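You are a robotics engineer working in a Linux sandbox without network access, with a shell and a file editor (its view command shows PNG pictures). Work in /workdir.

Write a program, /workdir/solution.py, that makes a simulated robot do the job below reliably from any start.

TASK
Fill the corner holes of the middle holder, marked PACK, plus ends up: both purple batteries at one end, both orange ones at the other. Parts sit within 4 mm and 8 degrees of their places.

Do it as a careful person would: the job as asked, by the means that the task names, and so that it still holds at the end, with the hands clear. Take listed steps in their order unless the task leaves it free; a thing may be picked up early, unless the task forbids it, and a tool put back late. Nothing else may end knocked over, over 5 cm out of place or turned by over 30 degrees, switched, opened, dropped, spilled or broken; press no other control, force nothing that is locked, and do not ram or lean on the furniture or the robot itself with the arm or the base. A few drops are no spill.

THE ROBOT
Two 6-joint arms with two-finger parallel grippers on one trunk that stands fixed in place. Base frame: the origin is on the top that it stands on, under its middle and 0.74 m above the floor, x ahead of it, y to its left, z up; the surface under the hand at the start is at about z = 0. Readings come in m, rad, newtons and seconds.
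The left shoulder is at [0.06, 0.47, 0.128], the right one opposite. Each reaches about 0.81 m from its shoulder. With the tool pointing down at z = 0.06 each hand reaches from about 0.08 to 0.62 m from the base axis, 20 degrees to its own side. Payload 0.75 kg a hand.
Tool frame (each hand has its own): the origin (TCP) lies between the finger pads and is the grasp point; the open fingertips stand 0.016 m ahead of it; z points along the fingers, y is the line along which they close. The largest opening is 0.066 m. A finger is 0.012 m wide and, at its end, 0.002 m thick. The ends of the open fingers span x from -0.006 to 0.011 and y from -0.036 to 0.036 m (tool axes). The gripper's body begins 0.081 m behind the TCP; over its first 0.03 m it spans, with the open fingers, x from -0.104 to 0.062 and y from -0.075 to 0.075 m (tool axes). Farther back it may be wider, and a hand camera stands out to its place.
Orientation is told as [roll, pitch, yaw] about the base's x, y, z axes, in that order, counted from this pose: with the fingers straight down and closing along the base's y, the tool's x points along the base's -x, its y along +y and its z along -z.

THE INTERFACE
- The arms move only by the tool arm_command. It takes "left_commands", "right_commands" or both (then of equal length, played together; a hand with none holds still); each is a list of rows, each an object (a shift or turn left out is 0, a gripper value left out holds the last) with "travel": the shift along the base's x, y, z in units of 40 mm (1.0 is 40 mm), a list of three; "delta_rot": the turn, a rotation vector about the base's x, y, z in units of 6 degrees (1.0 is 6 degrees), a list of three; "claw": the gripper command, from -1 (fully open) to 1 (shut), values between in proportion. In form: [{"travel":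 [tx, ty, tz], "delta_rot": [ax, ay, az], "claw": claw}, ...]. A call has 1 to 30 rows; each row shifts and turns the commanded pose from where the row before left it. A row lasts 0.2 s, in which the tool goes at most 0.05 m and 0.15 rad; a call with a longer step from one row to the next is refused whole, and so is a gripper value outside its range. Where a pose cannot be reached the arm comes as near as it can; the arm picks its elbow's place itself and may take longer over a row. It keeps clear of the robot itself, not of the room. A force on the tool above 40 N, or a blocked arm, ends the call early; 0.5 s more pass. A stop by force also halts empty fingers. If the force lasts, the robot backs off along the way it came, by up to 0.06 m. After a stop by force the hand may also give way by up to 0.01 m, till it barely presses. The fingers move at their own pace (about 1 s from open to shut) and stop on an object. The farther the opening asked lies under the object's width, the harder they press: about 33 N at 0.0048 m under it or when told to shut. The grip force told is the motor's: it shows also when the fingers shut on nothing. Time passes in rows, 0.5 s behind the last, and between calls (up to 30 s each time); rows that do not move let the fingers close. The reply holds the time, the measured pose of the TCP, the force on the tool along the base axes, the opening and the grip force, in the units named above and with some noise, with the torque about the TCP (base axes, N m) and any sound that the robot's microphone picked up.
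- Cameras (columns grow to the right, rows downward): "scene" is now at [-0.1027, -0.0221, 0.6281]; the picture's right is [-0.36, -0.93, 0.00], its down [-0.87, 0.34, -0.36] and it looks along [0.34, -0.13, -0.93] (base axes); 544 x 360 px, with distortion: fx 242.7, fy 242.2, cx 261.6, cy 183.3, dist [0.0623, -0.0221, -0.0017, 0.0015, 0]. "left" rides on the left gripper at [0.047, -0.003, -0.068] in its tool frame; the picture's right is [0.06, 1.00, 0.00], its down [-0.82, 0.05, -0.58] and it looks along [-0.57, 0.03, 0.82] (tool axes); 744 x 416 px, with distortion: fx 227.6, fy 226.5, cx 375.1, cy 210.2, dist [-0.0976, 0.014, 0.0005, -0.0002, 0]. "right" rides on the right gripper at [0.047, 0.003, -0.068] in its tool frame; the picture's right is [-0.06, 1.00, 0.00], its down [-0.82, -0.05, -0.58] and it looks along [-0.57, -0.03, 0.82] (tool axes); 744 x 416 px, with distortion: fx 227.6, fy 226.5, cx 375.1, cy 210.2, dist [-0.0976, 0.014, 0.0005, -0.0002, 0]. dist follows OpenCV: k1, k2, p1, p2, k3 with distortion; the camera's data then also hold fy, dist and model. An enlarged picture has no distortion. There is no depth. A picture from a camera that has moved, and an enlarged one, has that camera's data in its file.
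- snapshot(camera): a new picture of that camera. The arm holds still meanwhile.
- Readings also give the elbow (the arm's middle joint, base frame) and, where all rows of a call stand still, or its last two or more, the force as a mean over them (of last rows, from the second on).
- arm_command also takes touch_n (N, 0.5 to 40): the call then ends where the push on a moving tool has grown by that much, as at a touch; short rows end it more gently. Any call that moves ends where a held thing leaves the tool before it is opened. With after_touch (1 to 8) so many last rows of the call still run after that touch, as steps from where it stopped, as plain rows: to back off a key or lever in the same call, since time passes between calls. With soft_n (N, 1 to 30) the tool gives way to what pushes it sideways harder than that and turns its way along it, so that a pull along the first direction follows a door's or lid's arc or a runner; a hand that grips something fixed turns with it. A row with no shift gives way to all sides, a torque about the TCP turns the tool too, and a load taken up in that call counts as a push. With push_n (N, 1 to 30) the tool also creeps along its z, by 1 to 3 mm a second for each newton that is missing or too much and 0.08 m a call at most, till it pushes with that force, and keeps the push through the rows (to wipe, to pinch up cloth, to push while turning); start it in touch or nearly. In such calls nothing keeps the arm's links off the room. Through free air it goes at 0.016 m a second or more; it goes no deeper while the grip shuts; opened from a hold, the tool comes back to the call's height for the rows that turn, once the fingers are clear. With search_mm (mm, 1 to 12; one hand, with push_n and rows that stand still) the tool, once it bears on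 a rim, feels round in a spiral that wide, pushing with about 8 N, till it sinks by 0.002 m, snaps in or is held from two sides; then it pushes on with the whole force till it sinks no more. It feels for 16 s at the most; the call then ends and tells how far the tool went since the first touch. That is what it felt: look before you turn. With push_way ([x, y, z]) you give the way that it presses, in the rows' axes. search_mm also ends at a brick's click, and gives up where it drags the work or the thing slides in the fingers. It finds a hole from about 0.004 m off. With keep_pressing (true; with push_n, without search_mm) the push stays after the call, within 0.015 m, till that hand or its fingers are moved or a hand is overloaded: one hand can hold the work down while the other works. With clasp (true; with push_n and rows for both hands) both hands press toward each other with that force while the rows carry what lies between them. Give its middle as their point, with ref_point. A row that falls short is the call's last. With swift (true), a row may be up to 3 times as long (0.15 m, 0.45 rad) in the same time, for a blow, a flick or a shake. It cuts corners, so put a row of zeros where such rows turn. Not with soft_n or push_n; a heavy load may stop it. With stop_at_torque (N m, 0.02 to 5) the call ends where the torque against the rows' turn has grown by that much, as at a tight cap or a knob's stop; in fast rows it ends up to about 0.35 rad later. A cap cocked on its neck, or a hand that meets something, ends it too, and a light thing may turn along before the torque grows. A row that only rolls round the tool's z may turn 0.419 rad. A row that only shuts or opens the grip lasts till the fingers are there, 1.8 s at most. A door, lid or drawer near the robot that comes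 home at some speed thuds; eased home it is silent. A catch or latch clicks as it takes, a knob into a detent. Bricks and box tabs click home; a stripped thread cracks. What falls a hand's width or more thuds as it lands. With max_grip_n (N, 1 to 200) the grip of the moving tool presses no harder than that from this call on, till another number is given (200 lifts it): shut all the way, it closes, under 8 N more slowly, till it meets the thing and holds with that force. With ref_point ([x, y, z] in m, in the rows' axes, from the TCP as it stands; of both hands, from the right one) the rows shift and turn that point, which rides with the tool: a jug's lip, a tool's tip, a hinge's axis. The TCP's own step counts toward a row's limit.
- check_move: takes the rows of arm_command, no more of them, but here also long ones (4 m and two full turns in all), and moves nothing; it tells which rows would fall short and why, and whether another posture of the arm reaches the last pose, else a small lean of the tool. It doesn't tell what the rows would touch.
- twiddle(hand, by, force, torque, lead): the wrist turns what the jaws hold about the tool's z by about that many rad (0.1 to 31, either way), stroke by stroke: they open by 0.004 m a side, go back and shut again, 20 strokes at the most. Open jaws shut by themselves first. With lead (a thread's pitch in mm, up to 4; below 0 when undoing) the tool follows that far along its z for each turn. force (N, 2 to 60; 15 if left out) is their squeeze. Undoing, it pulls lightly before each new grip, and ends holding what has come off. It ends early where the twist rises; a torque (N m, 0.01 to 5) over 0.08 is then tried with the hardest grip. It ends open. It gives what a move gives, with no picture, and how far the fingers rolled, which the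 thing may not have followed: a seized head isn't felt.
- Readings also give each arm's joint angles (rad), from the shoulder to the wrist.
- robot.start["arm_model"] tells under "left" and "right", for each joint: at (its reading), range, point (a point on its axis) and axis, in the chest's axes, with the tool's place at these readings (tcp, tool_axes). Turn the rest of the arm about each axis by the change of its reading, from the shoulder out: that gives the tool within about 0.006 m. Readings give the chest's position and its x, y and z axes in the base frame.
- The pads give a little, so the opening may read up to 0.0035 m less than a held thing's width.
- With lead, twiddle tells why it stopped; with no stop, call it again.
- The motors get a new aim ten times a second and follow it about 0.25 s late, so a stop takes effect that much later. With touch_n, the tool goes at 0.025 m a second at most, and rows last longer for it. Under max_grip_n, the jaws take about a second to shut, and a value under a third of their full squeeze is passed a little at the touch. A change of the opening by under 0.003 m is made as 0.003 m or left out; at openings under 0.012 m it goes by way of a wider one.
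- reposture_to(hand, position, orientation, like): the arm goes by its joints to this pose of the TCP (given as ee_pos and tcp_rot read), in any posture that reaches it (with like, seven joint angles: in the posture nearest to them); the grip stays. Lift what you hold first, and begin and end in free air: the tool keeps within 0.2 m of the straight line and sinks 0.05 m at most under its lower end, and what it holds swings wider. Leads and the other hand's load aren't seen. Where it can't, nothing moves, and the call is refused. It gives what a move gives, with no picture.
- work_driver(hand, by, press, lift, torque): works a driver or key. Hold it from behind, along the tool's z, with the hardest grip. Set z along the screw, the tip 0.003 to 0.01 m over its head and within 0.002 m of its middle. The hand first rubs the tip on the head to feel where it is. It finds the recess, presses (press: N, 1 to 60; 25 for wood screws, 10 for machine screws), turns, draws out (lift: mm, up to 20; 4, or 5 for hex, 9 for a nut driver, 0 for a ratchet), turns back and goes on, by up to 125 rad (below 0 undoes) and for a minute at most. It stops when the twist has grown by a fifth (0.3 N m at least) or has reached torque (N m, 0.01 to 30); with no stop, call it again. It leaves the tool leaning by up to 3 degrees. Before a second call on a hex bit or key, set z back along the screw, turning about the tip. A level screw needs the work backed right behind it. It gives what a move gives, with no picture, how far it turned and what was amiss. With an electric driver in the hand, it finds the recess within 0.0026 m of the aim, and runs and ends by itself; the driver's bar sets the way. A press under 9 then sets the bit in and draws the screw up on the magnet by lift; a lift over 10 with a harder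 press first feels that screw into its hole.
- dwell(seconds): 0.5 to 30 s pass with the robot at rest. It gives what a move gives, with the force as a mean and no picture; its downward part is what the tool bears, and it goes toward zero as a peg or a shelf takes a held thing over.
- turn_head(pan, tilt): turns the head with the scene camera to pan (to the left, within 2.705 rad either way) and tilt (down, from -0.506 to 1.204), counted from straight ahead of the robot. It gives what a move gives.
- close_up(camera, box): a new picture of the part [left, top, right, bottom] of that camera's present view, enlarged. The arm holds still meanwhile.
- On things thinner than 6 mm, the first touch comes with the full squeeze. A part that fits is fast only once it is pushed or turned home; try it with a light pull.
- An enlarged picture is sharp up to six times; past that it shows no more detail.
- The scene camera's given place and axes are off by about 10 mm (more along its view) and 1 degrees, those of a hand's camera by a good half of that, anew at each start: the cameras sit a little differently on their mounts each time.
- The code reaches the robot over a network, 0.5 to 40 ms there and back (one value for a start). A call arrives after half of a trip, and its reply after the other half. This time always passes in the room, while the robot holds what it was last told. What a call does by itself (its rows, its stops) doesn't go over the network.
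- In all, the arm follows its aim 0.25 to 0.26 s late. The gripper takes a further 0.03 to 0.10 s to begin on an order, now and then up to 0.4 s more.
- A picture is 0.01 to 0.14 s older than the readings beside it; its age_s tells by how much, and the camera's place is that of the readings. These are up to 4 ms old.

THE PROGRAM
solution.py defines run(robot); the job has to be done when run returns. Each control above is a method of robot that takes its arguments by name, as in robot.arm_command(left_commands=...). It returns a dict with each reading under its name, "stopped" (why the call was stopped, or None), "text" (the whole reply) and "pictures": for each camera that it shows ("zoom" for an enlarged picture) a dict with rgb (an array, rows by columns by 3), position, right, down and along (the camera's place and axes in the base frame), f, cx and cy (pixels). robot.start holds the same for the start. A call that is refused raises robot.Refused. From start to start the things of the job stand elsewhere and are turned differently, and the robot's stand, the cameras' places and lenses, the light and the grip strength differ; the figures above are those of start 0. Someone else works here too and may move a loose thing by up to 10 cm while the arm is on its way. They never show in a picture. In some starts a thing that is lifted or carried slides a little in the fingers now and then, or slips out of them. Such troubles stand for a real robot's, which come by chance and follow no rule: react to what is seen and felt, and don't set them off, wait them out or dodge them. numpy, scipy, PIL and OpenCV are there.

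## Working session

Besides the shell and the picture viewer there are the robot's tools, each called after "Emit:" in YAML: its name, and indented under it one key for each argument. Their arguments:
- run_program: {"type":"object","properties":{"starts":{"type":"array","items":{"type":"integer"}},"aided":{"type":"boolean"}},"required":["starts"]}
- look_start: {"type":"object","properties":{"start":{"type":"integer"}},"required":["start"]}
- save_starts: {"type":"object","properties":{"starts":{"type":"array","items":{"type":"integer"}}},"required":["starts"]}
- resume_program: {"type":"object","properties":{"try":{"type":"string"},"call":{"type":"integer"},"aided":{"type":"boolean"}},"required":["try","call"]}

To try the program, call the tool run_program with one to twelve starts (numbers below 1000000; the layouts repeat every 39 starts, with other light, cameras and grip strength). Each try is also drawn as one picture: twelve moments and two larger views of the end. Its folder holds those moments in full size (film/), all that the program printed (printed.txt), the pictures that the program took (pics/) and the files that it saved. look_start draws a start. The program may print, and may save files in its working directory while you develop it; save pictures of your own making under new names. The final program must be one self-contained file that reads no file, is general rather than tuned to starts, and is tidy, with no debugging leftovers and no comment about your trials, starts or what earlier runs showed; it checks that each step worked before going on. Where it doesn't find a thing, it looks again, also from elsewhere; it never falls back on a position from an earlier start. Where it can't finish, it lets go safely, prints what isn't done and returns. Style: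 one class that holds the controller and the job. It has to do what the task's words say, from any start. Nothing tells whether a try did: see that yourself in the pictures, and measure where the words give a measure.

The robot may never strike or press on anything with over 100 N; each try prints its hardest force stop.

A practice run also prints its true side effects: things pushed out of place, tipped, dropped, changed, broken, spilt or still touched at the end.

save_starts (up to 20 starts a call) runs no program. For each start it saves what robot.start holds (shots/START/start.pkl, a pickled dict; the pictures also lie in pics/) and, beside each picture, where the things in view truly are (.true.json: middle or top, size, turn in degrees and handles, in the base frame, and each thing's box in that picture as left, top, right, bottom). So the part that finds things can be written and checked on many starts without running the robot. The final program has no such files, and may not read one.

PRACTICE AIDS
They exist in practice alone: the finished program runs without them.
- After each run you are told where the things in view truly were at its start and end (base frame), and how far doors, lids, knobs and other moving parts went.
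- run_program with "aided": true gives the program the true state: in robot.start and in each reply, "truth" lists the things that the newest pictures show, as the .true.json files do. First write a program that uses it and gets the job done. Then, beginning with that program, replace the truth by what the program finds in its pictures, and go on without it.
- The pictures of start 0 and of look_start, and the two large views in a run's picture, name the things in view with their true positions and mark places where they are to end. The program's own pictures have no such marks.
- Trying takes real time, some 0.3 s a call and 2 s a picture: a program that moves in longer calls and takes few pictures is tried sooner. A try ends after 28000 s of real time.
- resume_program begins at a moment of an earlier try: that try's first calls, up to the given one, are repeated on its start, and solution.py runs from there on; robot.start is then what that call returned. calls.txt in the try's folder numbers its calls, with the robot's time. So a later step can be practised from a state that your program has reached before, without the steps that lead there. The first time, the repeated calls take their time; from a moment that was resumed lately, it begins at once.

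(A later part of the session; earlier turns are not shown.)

Emit:
run_program:
  starts: [24840,24880,24920,27300,27340,27380,27420,27460,27500,27540,27580,27620]

```text
start 24840: the program ran to its end; ended at 197 s after 231 calls; force stops 0; side effects: none; picture: runs/038_start24840/film.png
truly, at the start (base frame, m): purple battery middle [0.111, 0.032, 0.056], turned -70.0 degrees; purple battery middle [0.103, -0.12, 0.025], turned -18.0 degrees; orange battery middle [0.069, 0.174, 0.025], turned -166.0 degrees; orange battery middle [0.188, 0.152, 0.025], turned 78.0 degrees; pack holder middle [0.11, 0.05, 0.015], turned -90.0 degrees; small stock bin middle [0.5, 0.33, 0.035], turned -93.0 degrees; small stock bin middle [0.5, 0.47, 0.035], turned -88.0 degrees; alkaline rack middle [0.11, -0.21, 0.015], turned -90.0 degrees; lithium rack middle [0.11, 0.31, 0.015], turned -90.0 degrees
truly, at the end (base frame, m): purple battery middle [0.128, 0.021, 0.028], turned -69.0 degrees; purple battery middle [0.098, 0.022, 0.028], turned -20.0 degrees; orange battery middle [0.099, 0.082, 0.028], turned -154.0 degrees; orange battery middle [0.129, 0.082, 0.028], turned 81.0 degrees; small stock bin middle [0.5, 0.47, 0.035], turned -88.0 degrees; small stock bin middle [0.5, 0.33, 0.035], turned -93.0 degrees; lithium rack middle [0.11, 0.31, 0.015], turned -90.0 degrees; alkaline rack middle [0.11, -0.21, 0.015], turned -90.0 degrees
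Done: all four corner holes of PACK hold their batteries, plus ends up.

start 24880: the program ran to its end; ended at 202 s after 223 calls; force stops 0; side effects: none; picture: runs/038_start24880/film.png
truly, at the start (base frame, m): purple battery middle [0.111, -0.018, 0.056], turned -70.0 degrees; purple battery middle [0.056, -0.11, 0.025], turned -58.0 degrees; orange battery middle [0.138, 0.094, 0.025], turned -60.0 degrees; orange battery middle [0.086, 0.098, 0.025], turned 75.0 degrees; pack holder middle [0.11, 0.0, 0.015], turned -90.0 degrees; alkaline rack middle [0.11, -0.26, 0.015], turned -90.0 degrees; small stock bin middle [0.5, 0.28, 0.035], turned -93.0 degrees; lithium rack middle [0.11, 0.26, 0.015], turned -90.0 degrees; small stock bin middle [0.5, 0.42, 0.035], turned -88.0 degrees
truly, at the end (base frame, m): purple battery middle [0.119, -0.029, 0.028], turned -63.0 degrees; purple battery middle [0.089, -0.031, 0.028], turned -58.0 degrees; orange battery middle [0.116, 0.031, 0.028], turned -62.0 degrees; orange battery middle [0.086, 0.029, 0.028], turned 66.0 degrees; small stock bin middle [0.5, 0.42, 0.035], turned -88.0 degrees; small stock bin middle [0.5, 0.28, 0.035], turned -93.0 degrees; lithium rack middle [0.11, 0.26, 0.015], turned -90.0 degrees; alkaline rack middle [0.11, -0.26, 0.015], turned -90.0 degrees
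Done: all four corner holes of PACK hold their batteries, plus ends up.

start 24920: the program ran to its end; ended at 206 s after 227 calls; force stops 0; side effects: none; picture: runs/038_start24920/film.png
truly, at the start (base frame, m): purple battery middle [0.111, 0.032, 0.056], turned -70.0 degrees; purple battery middle [0.119, -0.294, 0.025], turned -93.0 degrees; orange battery middle [0.08, 0.186, 0.025], turned 45.0 degrees; orange battery middle [0.15, 0.227, 0.025], turned 78.0 degrees; pack holder middle [0.11, 0.05, 0.015], turned -90.0 degrees; small stock bin middle [0.5, 0.33, 0.035], turned -93.0 degrees; alkaline rack middle [0.11, -0.21, 0.015], turned -90.0 degrees; lithium rack middle [0.11, 0.31, 0.015], turned -90.0 degrees; small stock bin middle [0.5, 0.47, 0.035], turned -88.0 degrees
truly, at the end (base frame, m): purple battery middle [0.13, 0.022, 0.028], turned -71.0 degrees; purple battery middle [0.099, 0.023, 0.028], turned -141.0 degrees; orange battery middle [0.098, 0.082, 0.028], turned 46.0 degrees; orange battery middle [0.128, 0.083, 0.028], turned 64.0 degrees; small stock bin middle [0.5, 0.47, 0.035], turned -88.0 degrees; small stock bin middle [0.5, 0.33, 0.035], turned -93.0 degrees; lithium rack middle [0.11, 0.31, 0.015], turned -90.0 degrees; alkaline rack middle [0.11, -0.21, 0.015], turned -90.0 degrees
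Done: all four corner holes of PACK hold their batteries, plus ends up.

start 27300: the program ran to its end; ended at 235 s after 259 calls; force stops 0; side effects: none; picture: runs/038_start27300/film.png
truly, at the start (base frame, m): purple battery middle [0.111, 0.032, 0.056], turned -70.0 degrees; purple battery middle [0.169, -0.264, 0.007], turned -119.0 degrees; orange battery middle [0.228, 0.146, 0.025], turned 41.0 degrees; orange battery middle [0.005, 0.11, 0.025], turned 47.0 degrees; pack holder middle [0.11, 0.05, 0.015], turned -90.0 degrees; alkaline rack middle [0.131, -0.196, 0.015], turned -120.0 degrees; small stock bin middle [0.5, 0.33, 0.035], turned -93.0 degrees; lithium rack middle [0.11, 0.31, 0.015], turned -90.0 degrees; small stock bin middle [0.5, 0.47, 0.035], turned -88.0 degrees
truly, at the end (base frame, m): purple battery middle [0.119, 0.019, 0.028], turned -67.0 degrees; purple battery middle [0.088, 0.019, 0.028], turned 44.0 degrees; orange battery middle [0.116, 0.08, 0.028], turned 44.0 degrees; orange battery middle [0.086, 0.078, 0.028], turned 12.0 degrees; small stock bin middle [0.5, 0.47, 0.035], turned -88.0 degrees; small stock bin middle [0.5, 0.33, 0.035], turned -93.0 degrees; lithium rack middle [0.11, 0.31, 0.015], turned -90.0 degrees; alkaline rack middle [0.131, -0.196, 0.015], turned -120.0 degrees
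Done: all four corner holes of PACK hold their batteries, plus ends up.

start 27340: the program ran to its end; ended at 908 s after 1031 calls; force stops 0; side effects: none; picture: runs/038_start27340/film.png
truly, at the start (base frame, m): purple battery middle [0.111, 0.032, 0.056], turned -70.0 degrees; purple battery middle [0.167, -0.052, 0.025], turned 3.0 degrees; orange battery middle [-0.003, 0.125, 0.025], turned 59.0 degrees; orange battery middle [0.243, 0.128, 0.025], turned 77.0 degrees; pack holder middle [0.11, 0.05, 0.015], turned -90.0 degrees; small stock bin middle [0.5, 0.33, 0.035], turned -93.0 degrees; lithium rack middle [0.11, 0.31, 0.015], turned -90.0 degrees; small stock bin middle [0.5, 0.47, 0.035], turned -88.0 degrees; alkaline rack middle [0.11, -0.21, 0.015], turned -90.0 degrees
truly, at the end (base frame, m): purple battery middle [0.124, 0.02, 0.028], turned -64.0 degrees; purple battery middle [0.094, 0.021, 0.028], turned -1.0 degrees; orange battery middle [0.304, 0.027, 0.025], turned -34.0 degrees; orange battery middle [0.124, 0.08, 0.029], turned 88.0 degrees; small stock bin middle [0.5, 0.47, 0.035], turned -88.0 degrees; small stock bin middle [0.5, 0.33, 0.035], turned -93.0 degrees; lithium rack middle [0.11, 0.31, 0.015], turned -90.0 degrees; alkaline rack middle [0.11, -0.21, 0.015], turned -90.0 degrees
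Setback: the left arm was stopped: stopped in row 12 (left hand): the held thing left the tool; the commanded pose is now the measured one
Setback: the orange battery does not sit in its hole
Setback: the orange battery does not sit in its hole
Setback: the orange battery does not sit in its hole
Setback: the hole is not empty
Setback: the orange battery slipped out of the fingers
Setback: the left arm was stopped: stopped in row 1 (left hand): the held thing left the tool; the commanded pose is now the measured one
Setback: the orange battery does not sit in its hole
Setback: the orange battery does not sit in its hole
Setback: the hole is not empty
Setback: the hole is not empty
Setback: the hole is not empty
Setback: the hole is not empty
Setback: the hole is not empty
Setback: the hole is not empty
Setback: the hole is not empty
Setback: the orange battery does not sit in its hole
Setback: the hole is not empty
Setback: the hole is not empty
Setback: the orange battery does not sit in its hole
Setback: the hole is not empty
Setback: the orange battery does not sit in its hole
Setback: the hole is not empty
Setback: the hole is not empty
Setback: the orange battery does not sit in its hole
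Not done: PACK still lacks 2 orange.

start 27380: the program ran to its end; ended at 187 s after 215 calls; force stops 0; side effects: none; picture: runs/038_start27380/film.png
truly, at the start (base frame, m): purple battery middle [0.111, -0.068, 0.056], turned -70.0 degrees; purple battery middle [0.211, -0.139, 0.025], turned -169.0 degrees; orange battery middle [0.219, -0.086, 0.025], turned -1.0 degrees; orange battery middle [0.205, 0.045, 0.025], turned 176.0 degrees; pack holder middle [0.11, -0.05, 0.015], turned -90.0 degrees; lithium rack middle [0.11, 0.21, 0.015], turned -90.0 degrees; alkaline rack middle [0.11, -0.31, 0.015], turned -90.0 degrees; small stock bin middle [0.5, 0.23, 0.035], turned -93.0 degrees
truly, at the end (base frame, m): purple battery middle [0.119, -0.08, 0.028], turned -58.0 degrees; purple battery middle [0.089, -0.08, 0.028], turned 151.0 degrees; orange battery middle [0.119, -0.02, 0.028], turned -5.0 degrees; orange battery middle [0.089, -0.021, 0.028], turned 172.0 degrees; small stock bin middle [0.5, 0.37, 0.035], turned -88.0 degrees; alkaline rack middle [0.11, -0.31, 0.015], turned -90.0 degrees; small stock bin middle [0.5, 0.23, 0.035], turned -93.0 degrees; lithium rack middle [0.11, 0.21, 0.015], turned -90.0 degrees
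Done: all four corner holes of PACK hold their batteries, plus ends up.

start 27420: the program ran to its end; ended at 194 s after 225 calls; force stops 0; side effects: none; picture: runs/038_start27420/film.png
truly, at the start (base frame, m): purple battery middle [0.111, -0.068, 0.056], turned -70.0 degrees; purple battery middle [0.181, -0.036, 0.025], turned -151.0 degrees; orange battery middle [0.058, 0.13, 0.025], turned 99.0 degrees; orange battery middle [0.248, 0.055, 0.025], turned 149.0 degrees; pack holder middle [0.11, -0.05, 0.015], turned -90.0 degrees; small stock bin middle [0.5, 0.23, 0.035], turned -93.0 degrees; alkaline rack middle [0.11, -0.31, 0.015], turned -90.0 degrees; lithium rack middle [0.11, 0.21, 0.015], turned -90.0 degrees; small stock bin middle [0.5, 0.37, 0.035], turned -88.0 degrees
truly, at the end (base frame, m): purple battery middle [0.129, -0.078, 0.028], turned -71.0 degrees; purple battery middle [0.098, -0.079, 0.028], turned -152.0 degrees; orange battery middle [0.096, -0.021, 0.028], turned 103.0 degrees; orange battery middle [0.126, -0.019, 0.028], turned 155.0 degrees; small stock bin middle [0.5, 0.37, 0.035], turned -88.0 degrees; alkaline rack middle [0.11, -0.31, 0.015], turned -90.0 degrees; small stock bin middle [0.5, 0.23, 0.035], turned -93.0 degrees; lithium rack middle [0.11, 0.21, 0.015], turned -90.0 degrees
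Done: all four corner holes of PACK hold their batteries, plus ends up.

start 27460: the program ran to its end; ended at 206 s after 237 calls; force stops 0; side effects: none; picture: runs/038_start27460/film.png
truly, at the start (base frame, m): purple battery middle [0.111, -0.068, 0.056], turned -70.0 degrees; purple battery middle [0.01, -0.19, 0.025], turned 35.0 degrees; orange battery middle [0.089, 0.112, 0.025], turned -171.0 degrees; orange battery middle [0.091, 0.3, 0.025], turned 8.0 degrees; pack holder middle [0.11, -0.05, 0.015], turned -90.0 degrees; small stock bin middle [0.5, 0.23, 0.035], turned -93.0 degrees; small stock bin middle [0.5, 0.37, 0.035], turned -88.0 degrees; lithium rack middle [0.11, 0.21, 0.015], turned -90.0 degrees; alkaline rack middle [0.11, -0.31, 0.015], turned -90.0 degrees
truly, at the end (base frame, m): purple battery middle [0.129, -0.081, 0.028], turned -73.0 degrees; purple battery middle [0.099, -0.081, 0.028], turned 29.0 degrees; orange battery middle [0.098, -0.022, 0.028], turned -170.0 degrees; orange battery middle [0.128, -0.021, 0.028], turned 8.0 degrees; small stock bin middle [0.5, 0.37, 0.035], turned -88.0 degrees; alkaline rack middle [0.11, -0.31, 0.015], turned -90.0 degrees; small stock bin middle [0.5, 0.23, 0.035], turned -93.0 degrees; lithium rack middle [0.11, 0.21, 0.015], turned -90.0 degrees
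Done: all four corner holes of PACK hold their batteries, plus ends up.

start 27500: the program ran to its end; ended at 195 s after 225 calls; force stops 0; side effects: none; picture: runs/038_start27500/film.png
truly, at the start (base frame, m): purple battery middle [0.111, -0.068, 0.056], turned -70.0 degrees; purple battery middle [0.031, -0.143, 0.025], turned -96.0 degrees; orange battery middle [0.122, 0.313, 0.025], turned 141.0 degrees; orange battery middle [0.211, 0.277, 0.028], turned -174.0 degrees; small stock bin middle [0.5, 0.37, 0.035], turned -88.0 degrees; small stock bin middle [0.5, 0.23, 0.035], turned -93.0 degrees; lithium rack middle [0.229, 0.225, 0.015], turned -52.0 degrees; alkaline rack middle [0.11, -0.31, 0.015], turned -90.0 degrees
truly, at the end (base frame, m): purple battery middle [0.117, -0.077, 0.028], turned -65.0 degrees; purple battery middle [0.086, -0.076, 0.028], turned -98.0 degrees; orange battery middle [0.087, -0.016, 0.028], turned 137.0 degrees; orange battery middle [0.117, -0.017, 0.028], turned -99.0 degrees; small stock bin middle [0.5, 0.37, 0.035], turned -88.0 degrees; lithium rack middle [0.229, 0.225, 0.015], turned -52.0 degrees; alkaline rack middle [0.11, -0.31, 0.015], turned -90.0 degrees; small stock bin middle [0.5, 0.23, 0.035], turned -93.0 degrees
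Done: all four corner holes of PACK hold their batteries, plus ends up.

start 27540: the program ran to its end; ended at 227 s after 266 calls; force stops 0; side effects: none; picture: runs/038_start27540/film.png
truly, at the start (base frame, m): purple battery middle [0.111, -0.068, 0.056], turned -70.0 degrees; purple battery middle [0.006, -0.145, 0.025], turned 55.0 degrees; orange battery middle [0.031, 0.158, 0.025], turned -132.0 degrees; orange battery middle [0.025, -0.083, 0.025], turned 13.0 degrees; small stock bin middle [0.5, 0.37, 0.035], turned -88.0 degrees; alkaline rack middle [0.11, -0.31, 0.015], turned -90.0 degrees; small stock bin middle [0.5, 0.23, 0.035], turned -93.0 degrees
truly, at the end (base frame, m): purple battery middle [0.129, -0.083, 0.028], turned -71.0 degrees; purple battery middle [0.098, -0.083, 0.028], turned 46.0 degrees; orange battery middle [0.127, -0.023, 0.028], turned -132.0 degrees; orange battery middle [0.098, -0.023, 0.028], turned 52.0 degrees; small stock bin middle [0.5, 0.37, 0.035], turned -88.0 degrees; alkaline rack middle [0.11, -0.31, 0.015], turned -90.0 degrees; small stock bin middle [0.5, 0.23, 0.035], turned -93.0 degrees; lithium rack middle [0.11, 0.21, 0.015], turned -90.0 degrees
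Done: all four corner holes of PACK hold their batteries, plus ends up.

start 27580: the program ran to its end; ended at 190 s after 221 calls; force stops 0; side effects: none; picture: runs/038_start27580/film.png
truly, at the start (base frame, m): purple battery middle [0.111, -0.018, 0.056], turned -70.0 degrees; purple battery middle [0.196, -0.105, 0.025], turned -155.0 degrees; orange battery middle [0.014, 0.237, 0.025], turned -115.0 degrees; orange battery middle [0.182, 0.159, 0.025], turned -113.0 degrees; small stock bin middle [0.5, 0.42, 0.035], turned -88.0 degrees; small stock bin middle [0.5, 0.28, 0.035], turned -93.0 degrees; alkaline rack middle [0.11, -0.26, 0.015], turned -90.0 degrees; lithium rack middle [0.11, 0.26, 0.015], turned -90.0 degrees
truly, at the end (base frame, m): purple battery middle [0.123, -0.032, 0.028], turned -59.0 degrees; purple battery middle [0.093, -0.032, 0.028], turned -152.0 degrees; orange battery middle [0.091, 0.028, 0.028], turned -115.0 degrees; orange battery middle [0.121, 0.029, 0.028], turned -113.0 degrees; small stock bin middle [0.5, 0.42, 0.035], turned -88.0 degrees; small stock bin middle [0.5, 0.28, 0.035], turned -93.0 degrees; lithium rack middle [0.11, 0.26, 0.015], turned -90.0 degrees; alkaline rack middle [0.11, -0.26, 0.015], turned -90.0 degrees
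Done: all four corner holes of PACK hold their batteries, plus ends up.

start 27620: the program ran to its end; ended at 205 s after 231 calls; force stops 0; side effects: none; picture: runs/038_start27620/film.png
truly, at the start (base frame, m): purple battery middle [0.111, 0.032, 0.056], turned -70.0 degrees; purple battery middle [0.029, -0.269, 0.025], turned 46.0 degrees; orange battery middle [0.037, 0.13, 0.025], turned -106.0 degrees; orange battery middle [0.208, 0.134, 0.025], turned -142.0 degrees; small stock bin middle [0.5, 0.33, 0.035], turned -93.0 degrees; pack holder middle [0.11, 0.05, 0.015], turned -90.0 degrees; small stock bin middle [0.5, 0.47, 0.035], turned -88.0 degrees; alkaline rack middle [0.11, -0.21, 0.015], turned -90.0 degrees; lithium rack middle [0.11, 0.31, 0.015], turned -90.0 degrees
truly, at the end (base frame, m): purple battery middle [0.129, 0.022, 0.028], turned -67.0 degrees; purple battery middle [0.098, 0.022, 0.028], turned 45.0 degrees; orange battery middle [0.097, 0.082, 0.028], turned -59.0 degrees; orange battery middle [0.127, 0.083, 0.028], turned -135.0 degrees; small stock bin middle [0.5, 0.47, 0.035], turned -88.0 degrees; small stock bin middle [0.5, 0.33, 0.035], turned -93.0 degrees; lithium rack middle [0.11, 0.31, 0.015], turned -90.0 degrees; alkaline rack middle [0.11, -0.21, 0.015], turned -90.0 degrees
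Done: all four corner holes of PACK hold their batteries, plus ends up.
```

View /workdir/runs/038_start27340/film.png

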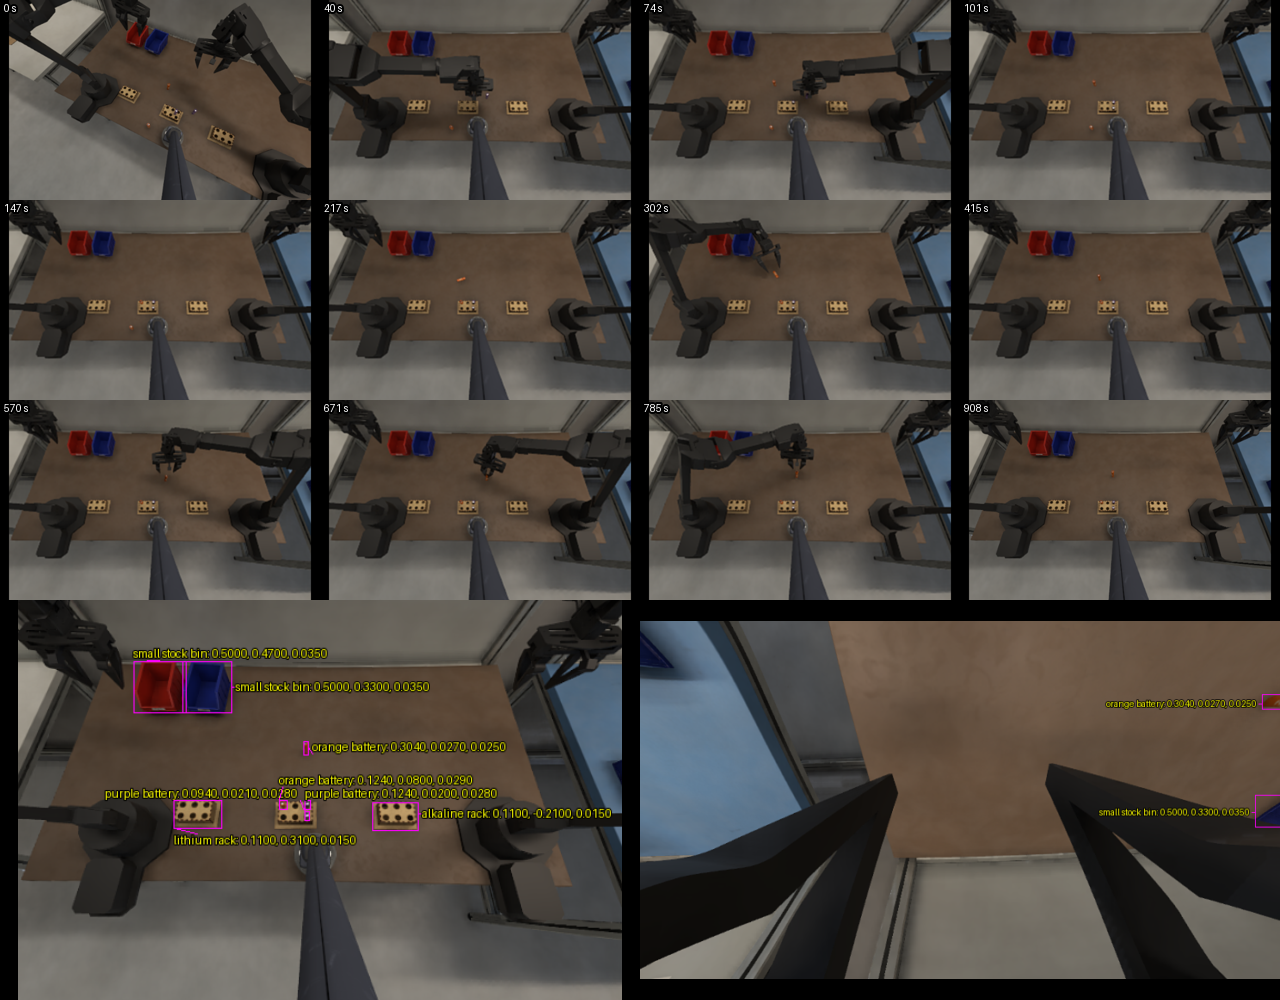

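```bash
cd /workdir; sed -n 420,860p solution.py
```

```text
                      for along in (battery.hidden, LENGTH)])


def battery_outline(eye, foot, axis, hidden=0.0):
    """The outline of a battery's coloured wrap; its first `hidden` metres are inside a hole."""
    ends = [foot + max(BODY[0], hidden) * axis, foot + BODY[1] * axis]
    aside = (eye - foot) - ((eye - foot) @ axis) * axis + 1e-9
    graze = np.arccos(min(RADIUS / np.linalg.norm(aside), 0.98))
    near, far = np.linspace(graze, -graze, 25), np.linspace(graze, 2 * np.pi - graze, 25)
    low = circle(ends[0], axis, RADIUS, near, unit(aside))
    high = circle(ends[1], axis, RADIUS, far if (eye - ends[1]) @ axis > 0 else near, unit(aside))[::-1]
    return np.vstack([chain(low), chain(np.linspace(low[-1], high[0], 33)),
                      chain(high), chain(np.linspace(high[-1], low[0], 33))])


def cap_outline(foot, axis):
    """The rim of the bare metal round the plus nub."""
    return chain(ring(foot + SHOULDER * axis, axis, CAP_RADIUS["plus"]))


def end_face(view, battery, end):
    """Middle of an end of the battery, and how squarely it faces the camera."""
    middle = battery.foot + (SHOULDER if end == "plus" else 0.0) * battery.axis
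    return middle, unit(view.eye - middle) @ battery.axis * (1 if end == "plus" else -1)


def silhouette(view, battery, corner, size):
    """A square part of the picture positive on the battery's coloured wrap, negative on its metal."""
    drawn = np.zeros((size, size), np.float32)

    def fill(points, value):
        cv2.fillPoly(drawn, [np.int32((pixels(view, points) - corner) * 16)], value, shift=4)

    fill(battery_outline(view.eye, battery.foot, battery.axis, battery.hidden)[:, 0], 1.0)
    for end, radius in CAP_RADIUS.items():
        middle, facing = end_face(view, battery, end)
        if facing > 0:
            fill(ring(middle, battery.axis, radius), 0.0)
            fill(ring(middle, battery.axis, 0.55 * radius), -3.0)
    return drawn


def share_of(view, colour, points):
    """How many of these points show the colour."""
    return sample(np.float32(colour_mask(view, colour)), pixels(view, points)).mean()


def shows_plus(battery):
    """Whether a fitted battery's plus end is where it is taken to be: only there colour rings the cap."""
    middle, facing = end_face(battery.view, battery, "plus")
    return facing > 0.3 and share_of(battery.view, battery.colour, ring(middle, battery.axis, 0.0053)) > 0.55


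def resting_poses(view, pixel, colour):
    """The ways in which a battery whose middle shows at this pixel may rest."""
    middle = on_level(view, pixel, (TOP + FLOOR + LENGTH) / 2)
    yield new_battery(colour, np.r_[middle[:2], FLOOR], UP, TOP - FLOOR)
    for level in (0.0, TOP):
        for axis in [UP] + [heading(angle) for angle in np.radians(np.arange(0, 180, 10))]:
            middle = on_level(view, pixel, level + (LENGTH / 2 if axis is UP else RADIUS))
            yield new_battery(colour, middle - LENGTH / 2 * axis, axis)


def look_alikes(view, battery):
    """The standing batteries whose plus ends would show just where this one's does."""
    pixel = pixels(view, ends_of(battery)[1])
    return [new_battery(battery.colour, on_level(view, pixel, level + LENGTH) - LENGTH * UP, UP, hidden)
            for level, hidden in ((0.0, 0.0), (FLOOR, TOP - FLOOR), (TOP, 0.0))]


def is_borne(battery, holders):
    """Whether the table or the holders would bear the battery where it is."""
    places = [base_to_holder(holder, middle_of(battery))[:2] for holder in holders]
    if battery.hidden:
        return any(np.linalg.norm(place - HOLES[:, :2], axis=1).min() < 0.007 for place in places)
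    return any(np.all(abs(place) < TOP_HALF) for place in places) == (battery.foot[2] > TOP / 2)


def explain_patch(view, mask, pixel, colour, holders):
    """The resting battery that best explains the mask round a pixel, and the pixels that it covers."""
    half = int(np.clip(0.05 / metres_per_pixel(view, on_level(view, pixel, 0.04)), 8, 200))
    corner, slide = np.int32(pixel) - half, half // 2
    evidence = cv2.warpAffine(2 * mask - 0.7, np.c_[np.eye(2), slide - corner], (2 * (half + slide),) * 2)
    tried = []
    for battery in resting_poses(view, pixel, colour):
        shape = silhouette(view, battery, corner, 2 * half)
        _, gain, _, at = cv2.minMaxLoc(cv2.matchTemplate(evidence, shape, cv2.TM_CCORR))
        shift, middle = np.array(at) - slide, middle_of(battery)
        battery.foot = battery.foot + on_level(view, pixels(view, middle) + shift, middle[2]) - middle
        battery.score = gain / (1.3 * (shape > 0).sum() + 2.1 * (shape < 0).sum() + 1)
        merit = gain * max(battery.score, 0.0) ** 0.7 * (1.0 if is_borne(battery, holders) else 0.8)
        tried.append((merit, battery, shape, corner + shift))
    _, battery, shape, corner = max(tried, key=lambda entry: entry[0])
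    covered = cv2.dilate(np.float32(shape != 0), np.ones((half // 12 * 2 + 1,) * 2))
    return battery, cv2.warpAffine(covered, np.c_[np.eye(2), corner], mask.shape[::-1]) > 0


def find_batteries(view, holders, known):
    """The resting batteries, other than the known ones, that the coloured patches of a picture show."""
    found, unknown = [], covered_by(view, [body_of(battery) for battery in known]) == 0
    for colour in COLOURS:
        mask = cv2.morphologyEx(np.uint8(colour_mask(view, colour) & unknown), cv2.MORPH_CLOSE, np.ones((3, 3)))
        mask = np.float32(cv2.morphologyEx(mask, cv2.MORPH_OPEN, np.ones((3, 3))))
        for _ in range(6):
            count, labels, stats, centres = cv2.connectedComponentsWithStats(np.uint8(mask))
            if count < 2:
                break
            patch = 1 + np.argmax(stats[1:, cv2.CC_STAT_AREA])
            battery, covered = explain_patch(view, mask, centres[patch], colour, holders)
            if battery.score > 0.33 and stats[patch, cv2.CC_STAT_AREA] < 2.5 * covered.sum():
                found.append(battery)
                mask[covered] = 0
            else:
                mask[labels == patch] = 0
    return found


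def behind_holders(eye, points, holders):
    """Which points the holders hide from an eye above them."""
    crossing = eye + (points - eye) * (eye[2] - TOP) / np.maximum(eye[2] - points[:, 2:], 1e-3)
    over = [np.all(abs(base_to_holder(holder, crossing)[:, :2]) < TOP_HALF + 0.002, axis=1) for holder in holders]
    return np.any(over, axis=0) & (points[:, 2] < TOP - 0.002)


def fit_battery(view, guess, doubt, reach, holders):
    """The resting battery near a guess, with the camera's lean and height that it tells."""
    about = middle_of(guess)
    capped = end_face(view, guess, "plus")[1] > 0.55

    def place(x):
        axis = turn(x[5] * UP) @ guess.axis
        return about + [x[3], x[4], 0.0] - LENGTH / 2 * axis, axis

    def outline(x):
        segments = battery_outline(levelled(view, x, about).eye, *place(x), guess.hidden)
        return np.vstack([segments, cap_outline(*place(x))]) if capped else segments

    shown = ~behind_holders(view.eye, outline(np.zeros(6))[:, 0], holders)
    shown |= shown.mean() < 0.5
    reaches = np.geomspace(reach, 0.0005, 7) / metres_per_pixel(view, about)
    x, on_edge = fit_outline(colour_field(view, guess.colour), lambda x: (levelled(view, x, about), outline(x)[shown]),
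                             np.zeros(6), [doubt[0], doubt[0], doubt[1], 0.01, 0.01, 0.2], reaches, 6.0)
    return new_battery(guess.colour, *place(x), guess.hidden, score=on_edge.mean() - 0.2 * (1 - shown.mean()),
                       raised=x[2], view=levelled(view, x, about))


def turned_on_table(battery, angle):
    axis = turn(angle * UP) @ battery.axis
    return new_battery(battery.colour, middle_of(battery) - LENGTH / 2 * axis, axis, battery.hidden)


def seek_battery(view, guess, reach, holders, either_way):
    """As fit_battery, for a guess that is up to `reach` off and, if it lies, askew or the wrong way round."""
    field, fits = colour_field(view, guess.colour), []
    angles = [0] if is_upright(guess) else [0, -12, 12] + [180, 168, 192] * either_way
    for angle, raised in product(np.radians(angles), (0.0, -0.015, 0.015)):
        seen_from, tried = moved(view, shift=raised * UP), turned_on_table(guess, angle)
        for within in (reach, 0.006):
            middle = middle_of(tried)
            outline = battery_outline(seen_from.eye, tried.foot, tried.axis, tried.hidden)
            shift = best_shift(seen_from, field, outline, within / metres_per_pixel(seen_from, middle))
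            tried.foot = tried.foot + on_level(seen_from, pixels(seen_from, middle) + shift, middle[2]) - middle
        fits.append(fit_battery(seen_from, tried, (0.1, 0.015), 0.014, holders))
    return max(fits, key=lambda fit: fit.score + 0.08 * shows_plus(fit))


def shifted_in_pads(held, slid, swung):
    """A held battery after it has slid along its axis and swung between the pads (tool frame)."""
    pads, spin = PADS_AHEAD * UP, turn([0.0, swung, 0.0])
    return new_battery(held.colour, pads + spin @ (held.foot - slid * held.axis - pads), spin @ held.axis)


def fit_held(view, guess, reach, hidden=0.0):
    """The battery in the fingers; view and guess are in the tool frame."""
    sideways = unit(np.cross([0.0, 1.0, 0.0], guess.axis))
    capped = end_face(view, guess, "plus")[1] > 0.55

    def place(x):
        battery = shifted_in_pads(guess, x[0], x[1])
        axis = turn(x[4] * sideways) @ battery.axis
        return middle_of(battery) + x[2] * sideways + [0.0, x[3], 0.0] - LENGTH / 2 * axis, axis

    def outline(x):
        segments = battery_outline(view.eye, *place(x), hidden)
        return np.vstack([segments, cap_outline(*place(x))]) if capped else segments

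    points = outline(np.zeros(5))[:, 0]
    shaded = (abs(points[:, 1]) > 0.0052) & (points[:, 2] < TIP_AHEAD + 0.001) & (abs(points[:, 0]) < 0.013)
    used = ~shaded & ((points - guess.foot) @ guess.axis > hidden + 1e-4)
    reaches = np.geomspace(reach, 0.0006, 7) / metres_per_pixel(view, guess.foot)
    x, on_edge = fit_outline(colour_field(view, guess.colour), lambda x: (view, outline(x)[used]), np.zeros(5),
                             [reach, 30 * reach, 0.2 * reach, 0.0004, 0.015], reaches, 3.0)
    return new_battery(guess.colour, *place(x), hidden, score=on_edge.mean(), view=view)


# ---------------------------------------------------------------- arm kinematics

WRIST_BEND = 4


def arm_chain(model, chest):
    """The six turning joints of an arm, in the base frame."""
    used = [k for k, axis in enumerate(model["axis"]) if any(axis)]
    at, limits, points, axes = (np.array(model[key], float)[used] for key in ("at", "range", "point", "axis"))
    return SimpleNamespace(used=used, at=at, range=limits, points=points + chest, axes=unit(axes),
                           tcp=np.array(model["tcp"]) + chest,
                           tool=Rotation.from_matrix(np.transpose(model["tool_axes"])).as_matrix())


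def forward(arm, joints):
    """Place and axes of the tool, and its Jacobian."""
    rotation, shift, axes, points = np.eye(3), np.zeros(3), [], []
    for axis, point, angle in zip(arm.axes, arm.points, joints - arm.at):
        axes.append(rotation @ axis)
        points.append(rotation @ point + shift)
        step = turn(axis * angle)
        shift, rotation = shift + rotation @ (point - step @ point), rotation @ step
    place = rotation @ arm.tcp + shift
    return place, rotation @ arm.tool, np.c_[np.cross(axes, place - np.array(points)), axes].T


def inverse(arm, place, axes, joints):
    """The joint angles near `joints` that give this pose, or None if there are none."""
    for _ in range(60):
        now, now_axes, jacobian = forward(arm, joints)
        error = np.r_[place - now, rotvec_of(axes @ now_axes.T)]
        if abs(error).max() < 1e-6:
            return joints
        step = np.linalg.solve(jacobian.T @ jacobian + 1e-7 * np.eye(6), jacobian.T @ error)
        joints = joints + step * min(1.0, 0.3 / abs(step).max())
    return None


def tool_axes(yaw, tilt=0.0):
    """Fingers down, the camera looking along yaw; tilt swings the fingertips that way."""
    return turn(yaw * UP) @ turn([0.0, -tilt, 0.0]) @ FINGERS_DOWN


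def between(start, end, step, angle_step):
    """Poses along the straight way from one pose to another, the last included."""
    shift, spin = end[0] - start[0], rotvec_of(end[1] @ start[1].T)
    count = max(1, int(np.ceil(max(np.linalg.norm(shift) / step, np.linalg.norm(spin) / angle_step))))
    return [(start[0] + shift * k / count, turn(spin * k / count) @ start[1]) for k in range(1, count + 1)]


def through(stops):
    """Poses at a travelling pace along straight ways from stop to stop."""
    return [pose for start, end in zip(stops, stops[1:]) for pose in between(start, end, 0.03, 0.12)]


def rows_through(poses):
    """The command rows that lead from the first of these poses through the others."""
    return [{"travel": ((end[0] - start[0]) / 0.04).tolist(),
             "delta_rot": (np.degrees(rotvec_of(end[1] @ start[1].T)) / 6).tolist()}
            for start, end in zip(poses, poses[1:])]


# ---------------------------------------------------------------- room to move

def new_grip(opening, yaw=0.0, tilt=0.0, along=0.0, width=2 * RADIUS):
    """A way to take a battery: how the open hand stands, where along it, and how wide it is there."""
    return SimpleNamespace(opening=opening, yaw=yaw, tilt=tilt, along=along, width=width)


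def finger_points(opening):
    """Points on the tapering fingers, in the tool frame."""
    return np.array([[x, side * (opening / 2 + y), TIP_AHEAD - back]
                     for back in np.arange(0.0, 0.07, 0.006) for side in (-1, 1)
                     for x in np.linspace(-0.005 - 0.348 * back, 0.005 + 0.21 * back, 3)
                     for y in np.linspace(0.0, 0.002 + 0.436 * back, 3)])


def body_points():
    """Points on the gripper's body and its camera, in the tool frame."""
    half = np.array([[0.062, 0.025], [0.03, 0.075], [-0.03, 0.075], [-0.104, 0.03]])
    rim = chain(np.vstack([half, half[::-1] * [1, -1], half[:1]]), 0.02)[:, 0]
    return np.array([[x, y, z] for z in (-0.081, -0.115, -0.15) for x, y in np.vstack([rim, rim / 2])]
                    + [[0.047, 0.0, -0.063]])


BODY_POINTS = body_points()


def gap_to_rod(points, start, end, radius):
    along = np.clip((points - start) @ (end - start) / np.sum((end - start) ** 2), 0, 1)
    return np.linalg.norm(points - start - along[:, None] * (end - start), axis=1).min() - radius


def gap_to_posts(points, places, radius, top):
    aside = np.linalg.norm(points[:, None, :2] - np.reshape(places, (-1, 2)), axis=2).min(1, initial=1.0)
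    return np.hypot(np.maximum(aside - radius, 0), np.maximum(points[:, 2] - top, 0)).min()


def gap_to_holder(points, holder):
    local = base_to_holder(holder, points)
    return np.linalg.norm(np.maximum(np.c_[abs(local[:, :2]) - TOP_HALF, local[:, 2] - TOP], 0), axis=1).min()


def gap_to_trunk(points):
    """The distance to the mast, its foot and the two shoulders."""
    shoulders = [[0.06, 0.47], [0.06, -0.47]]
    return min(gap_to_rod(points, np.array([0.008, 0.0, 0.0]), np.array([-0.11, 0.0, 0.4]), 0.032),
               gap_to_posts(points, [0.0, 0.0], 0.053, 0.025),
               gap_to_posts(points, shoulders, 0.1, 0.022),
               gap_to_posts(points, shoulders, 0.055, 0.15))


# ---------------------------------------------------------------- the robot

class BatteryPacker:
    """Controls the two arms and does the job. A step that did not work raises RuntimeError."""

    ROUNDS = 30
    OPEN = 0.066
    STRADDLE = 0.032
    LOOSE = 0.025
    GRIP_HEIGHT = 0.038
    HOVER = 0.14
    SLANTING = new_grip(STRADDLE, tilt=np.radians(45), along=0.003)
    LEAN = np.radians(14)
    TWIST = np.radians(10)
    PLAY = np.array([0.002, 0.011, 0.004, 0.003, 0.003, 0.002])

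    def __init__(self, robot):
        self.robot = robot
        self.reading = robot.start
        self.lenses = robot.start["pictures"]
        self.gains = {name: np.ones(3, np.float32) for name in self.lenses}
        self.hands = [self.new_hand(name) for name in ("left", "right")]
        self.holders, self.batteries, self.clutter = [], [], np.zeros((0, 2))
        self.pack = None
        self.wanted = {}
        self.filled = set()
        self.tried = []
        self.done = False

    # ------------------------------------------------------------ readings

    def new_hand(self, name):
        arm = arm_chain(self.reading["arm_model"][name], np.array(self.reading["chest position"]))
        picture = self.lenses[name]
        mount = (arm.tool.T @ (picture["position"] - arm.tcp), camera_axes(picture) @ arm.tool)
        return SimpleNamespace(name=name, side=1 if name == "left" else -1, arm=arm, shoulder=arm.points[0][:2],
                               joints=arm.at, aim=arm.at, slack=np.zeros(6), read=(arm.tcp, arm.tool),
                               given_mount=mount, mount=mount, calibrated=False,
                               lean=np.eye(3), offset=np.zeros(3), usual=(np.eye(3), np.zeros(3)), held=None)

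    @staticmethod
    def note_pose(hand, place, axes):
        hand.read = (place, axes)
        joints = inverse(hand.arm, place, axes, hand.joints)
        hand.joints = hand.joints if joints is None else joints

    def note(self, reply):
        self.reading = reply
        for hand in self.hands:
            hand.joints = np.array(reply[hand.name + "_joint angles"])[hand.arm.used]
            axes = Rotation.from_euler("xyz", reply[hand.name + "_tcp_rot"]).as_matrix() @ FINGERS_DOWN
            self.note_pose(hand, np.array(reply[hand.name + "_ee_pos"]), axes)

    @staticmethod
    def pose(hand):
        """Where the tool is believed to be: its reading, put right by what its camera saw."""
        return hand.read[0] + hand.offset, hand.lean @ hand.read[1]

    def opening(self, hand):
        return self.reading[hand.name + "_gripper_width"]

    def carried(self, hand):
        """The held battery in the base frame."""
        place, axes = self.pose(hand)
        return new_battery(hand.held.colour, place + axes @ hand.held.foot, axes @ hand.held.axis)

    # ------------------------------------------------------------ moving

    @staticmethod
    def joints_for(hand, pose, near):
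        joints = inverse(hand.arm, pose[0] - hand.offset, hand.lean.T @ pose[1], near)
        if joints is None or abs(joints - near).max() > 0.7:
            return None
        return joints if np.all((joints > hand.arm.range[:, 0]) & (joints < hand.arm.range[:, 1])) else None

    def send(self, hand, aims):
        """Command these joint angles one after the other."""
        poses = [forward(hand.arm, hand.aim)[:2]]
        for aim in aims:
            poses += between(poses[-1], forward(hand.arm, aim)[:2], 0.048, 0.145)
        rows, hand.aim = rows_through(poses), aims[-1]
        for first in range(0, len(rows), 30):
            self.note(self.robot.arm_command(**{hand.name + "_commands": rows[first:first + 30]}))
            if self.reading["stopped"]:
                hand.aim, hand.slack = hand.joints, np.zeros(6)
                raise RuntimeError(f"the {hand.name} arm was stopped: {self.reading['stopped']}")
        if hand.held and self.opening(hand) < RADIUS:
            raise RuntimeError(f"the {hand.held.colour} battery slipped out of the fingers")

    def follow(self, hand, poses):
        """Go through these poses, leading each joint by the play that its friction causes."""
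        expected, goal, slack = hand.joints, hand.joints, hand.slack
        sag, aims = hand.aim - hand.slack - hand.joints, []
        for pose in poses:
            goal = self.joints_for(hand, pose, goal)
            if goal is None:
                raise RuntimeError(f"the {hand.name} hand cannot reach {pose[0].round(3)}")
            turning = abs(goal - expected) > 0.0012
            slack = np.where(turning, np.sign(goal - expected) * self.PLAY, slack)
            expected = np.where(turning, goal, expected)
            aims.append(expected + sag + slack)
        hand.slack = slack
        self.send(hand, aims)

    def move(self, hand, place, axes=None, step=0.02):
        now = self.pose(hand)
        self.follow(hand, between(now, (np.asarray(place), now[1] if axes is None else axes), step, 0.08))

    def rise(self, hand, height, step=0.01):
        self.move(hand, self.pose(hand)[0] + height * UP, step=step)

    def steer(self, hand, shift, spin=(0.0, 0.0, 0.0), step=0.002):
        """Shift the held battery's foot, and turn the battery about it."""
        axes = turn(spin) @ self.pose(hand)[1]
        self.move(hand, self.carried(hand).foot + shift - axes @ hand.held.foot, axes, step)

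    def nudge(self, hand, shift, twist=0.0):
        """Shift the held battery's foot sideways by the wrist alone, which has little friction."""
        place, axes, jacobian = forward(hand.arm, hand.joints)
        at_foot = jacobian[:3] + np.cross(jacobian[3:].T, axes @ hand.held.foot).T
        change = np.zeros(6)
        change[3:5] = np.linalg.lstsq(at_foot[:2, 3:5], shift[:2], rcond=0.1)[0]
        slack = np.where(abs(change) > 0.001, np.sign(change) * self.PLAY, hand.slack)
        change, hand.slack = change + slack - hand.slack, slack
        rolls = twist * np.array([1, -1, 1, -1, 0] if twist else [0])
        self.send(hand, [hand.aim + change * min(1.0, (k + 1) / 2 if twist else 1.0) + np.r_[np.zeros(5), roll]
                         for k, roll in enumerate(rolls)])

    def lower_to_touch(self, hand, most):
        """Sink in small steps until the hand feels the table or comes no lower, then take the push off."""
        free_lead, stalled, pushes = hand.aim - hand.joints, 0, []
        for _ in range(int(most / 0.002)):
            height = hand.read[0][2]
            self.rise(hand, -0.003)
```

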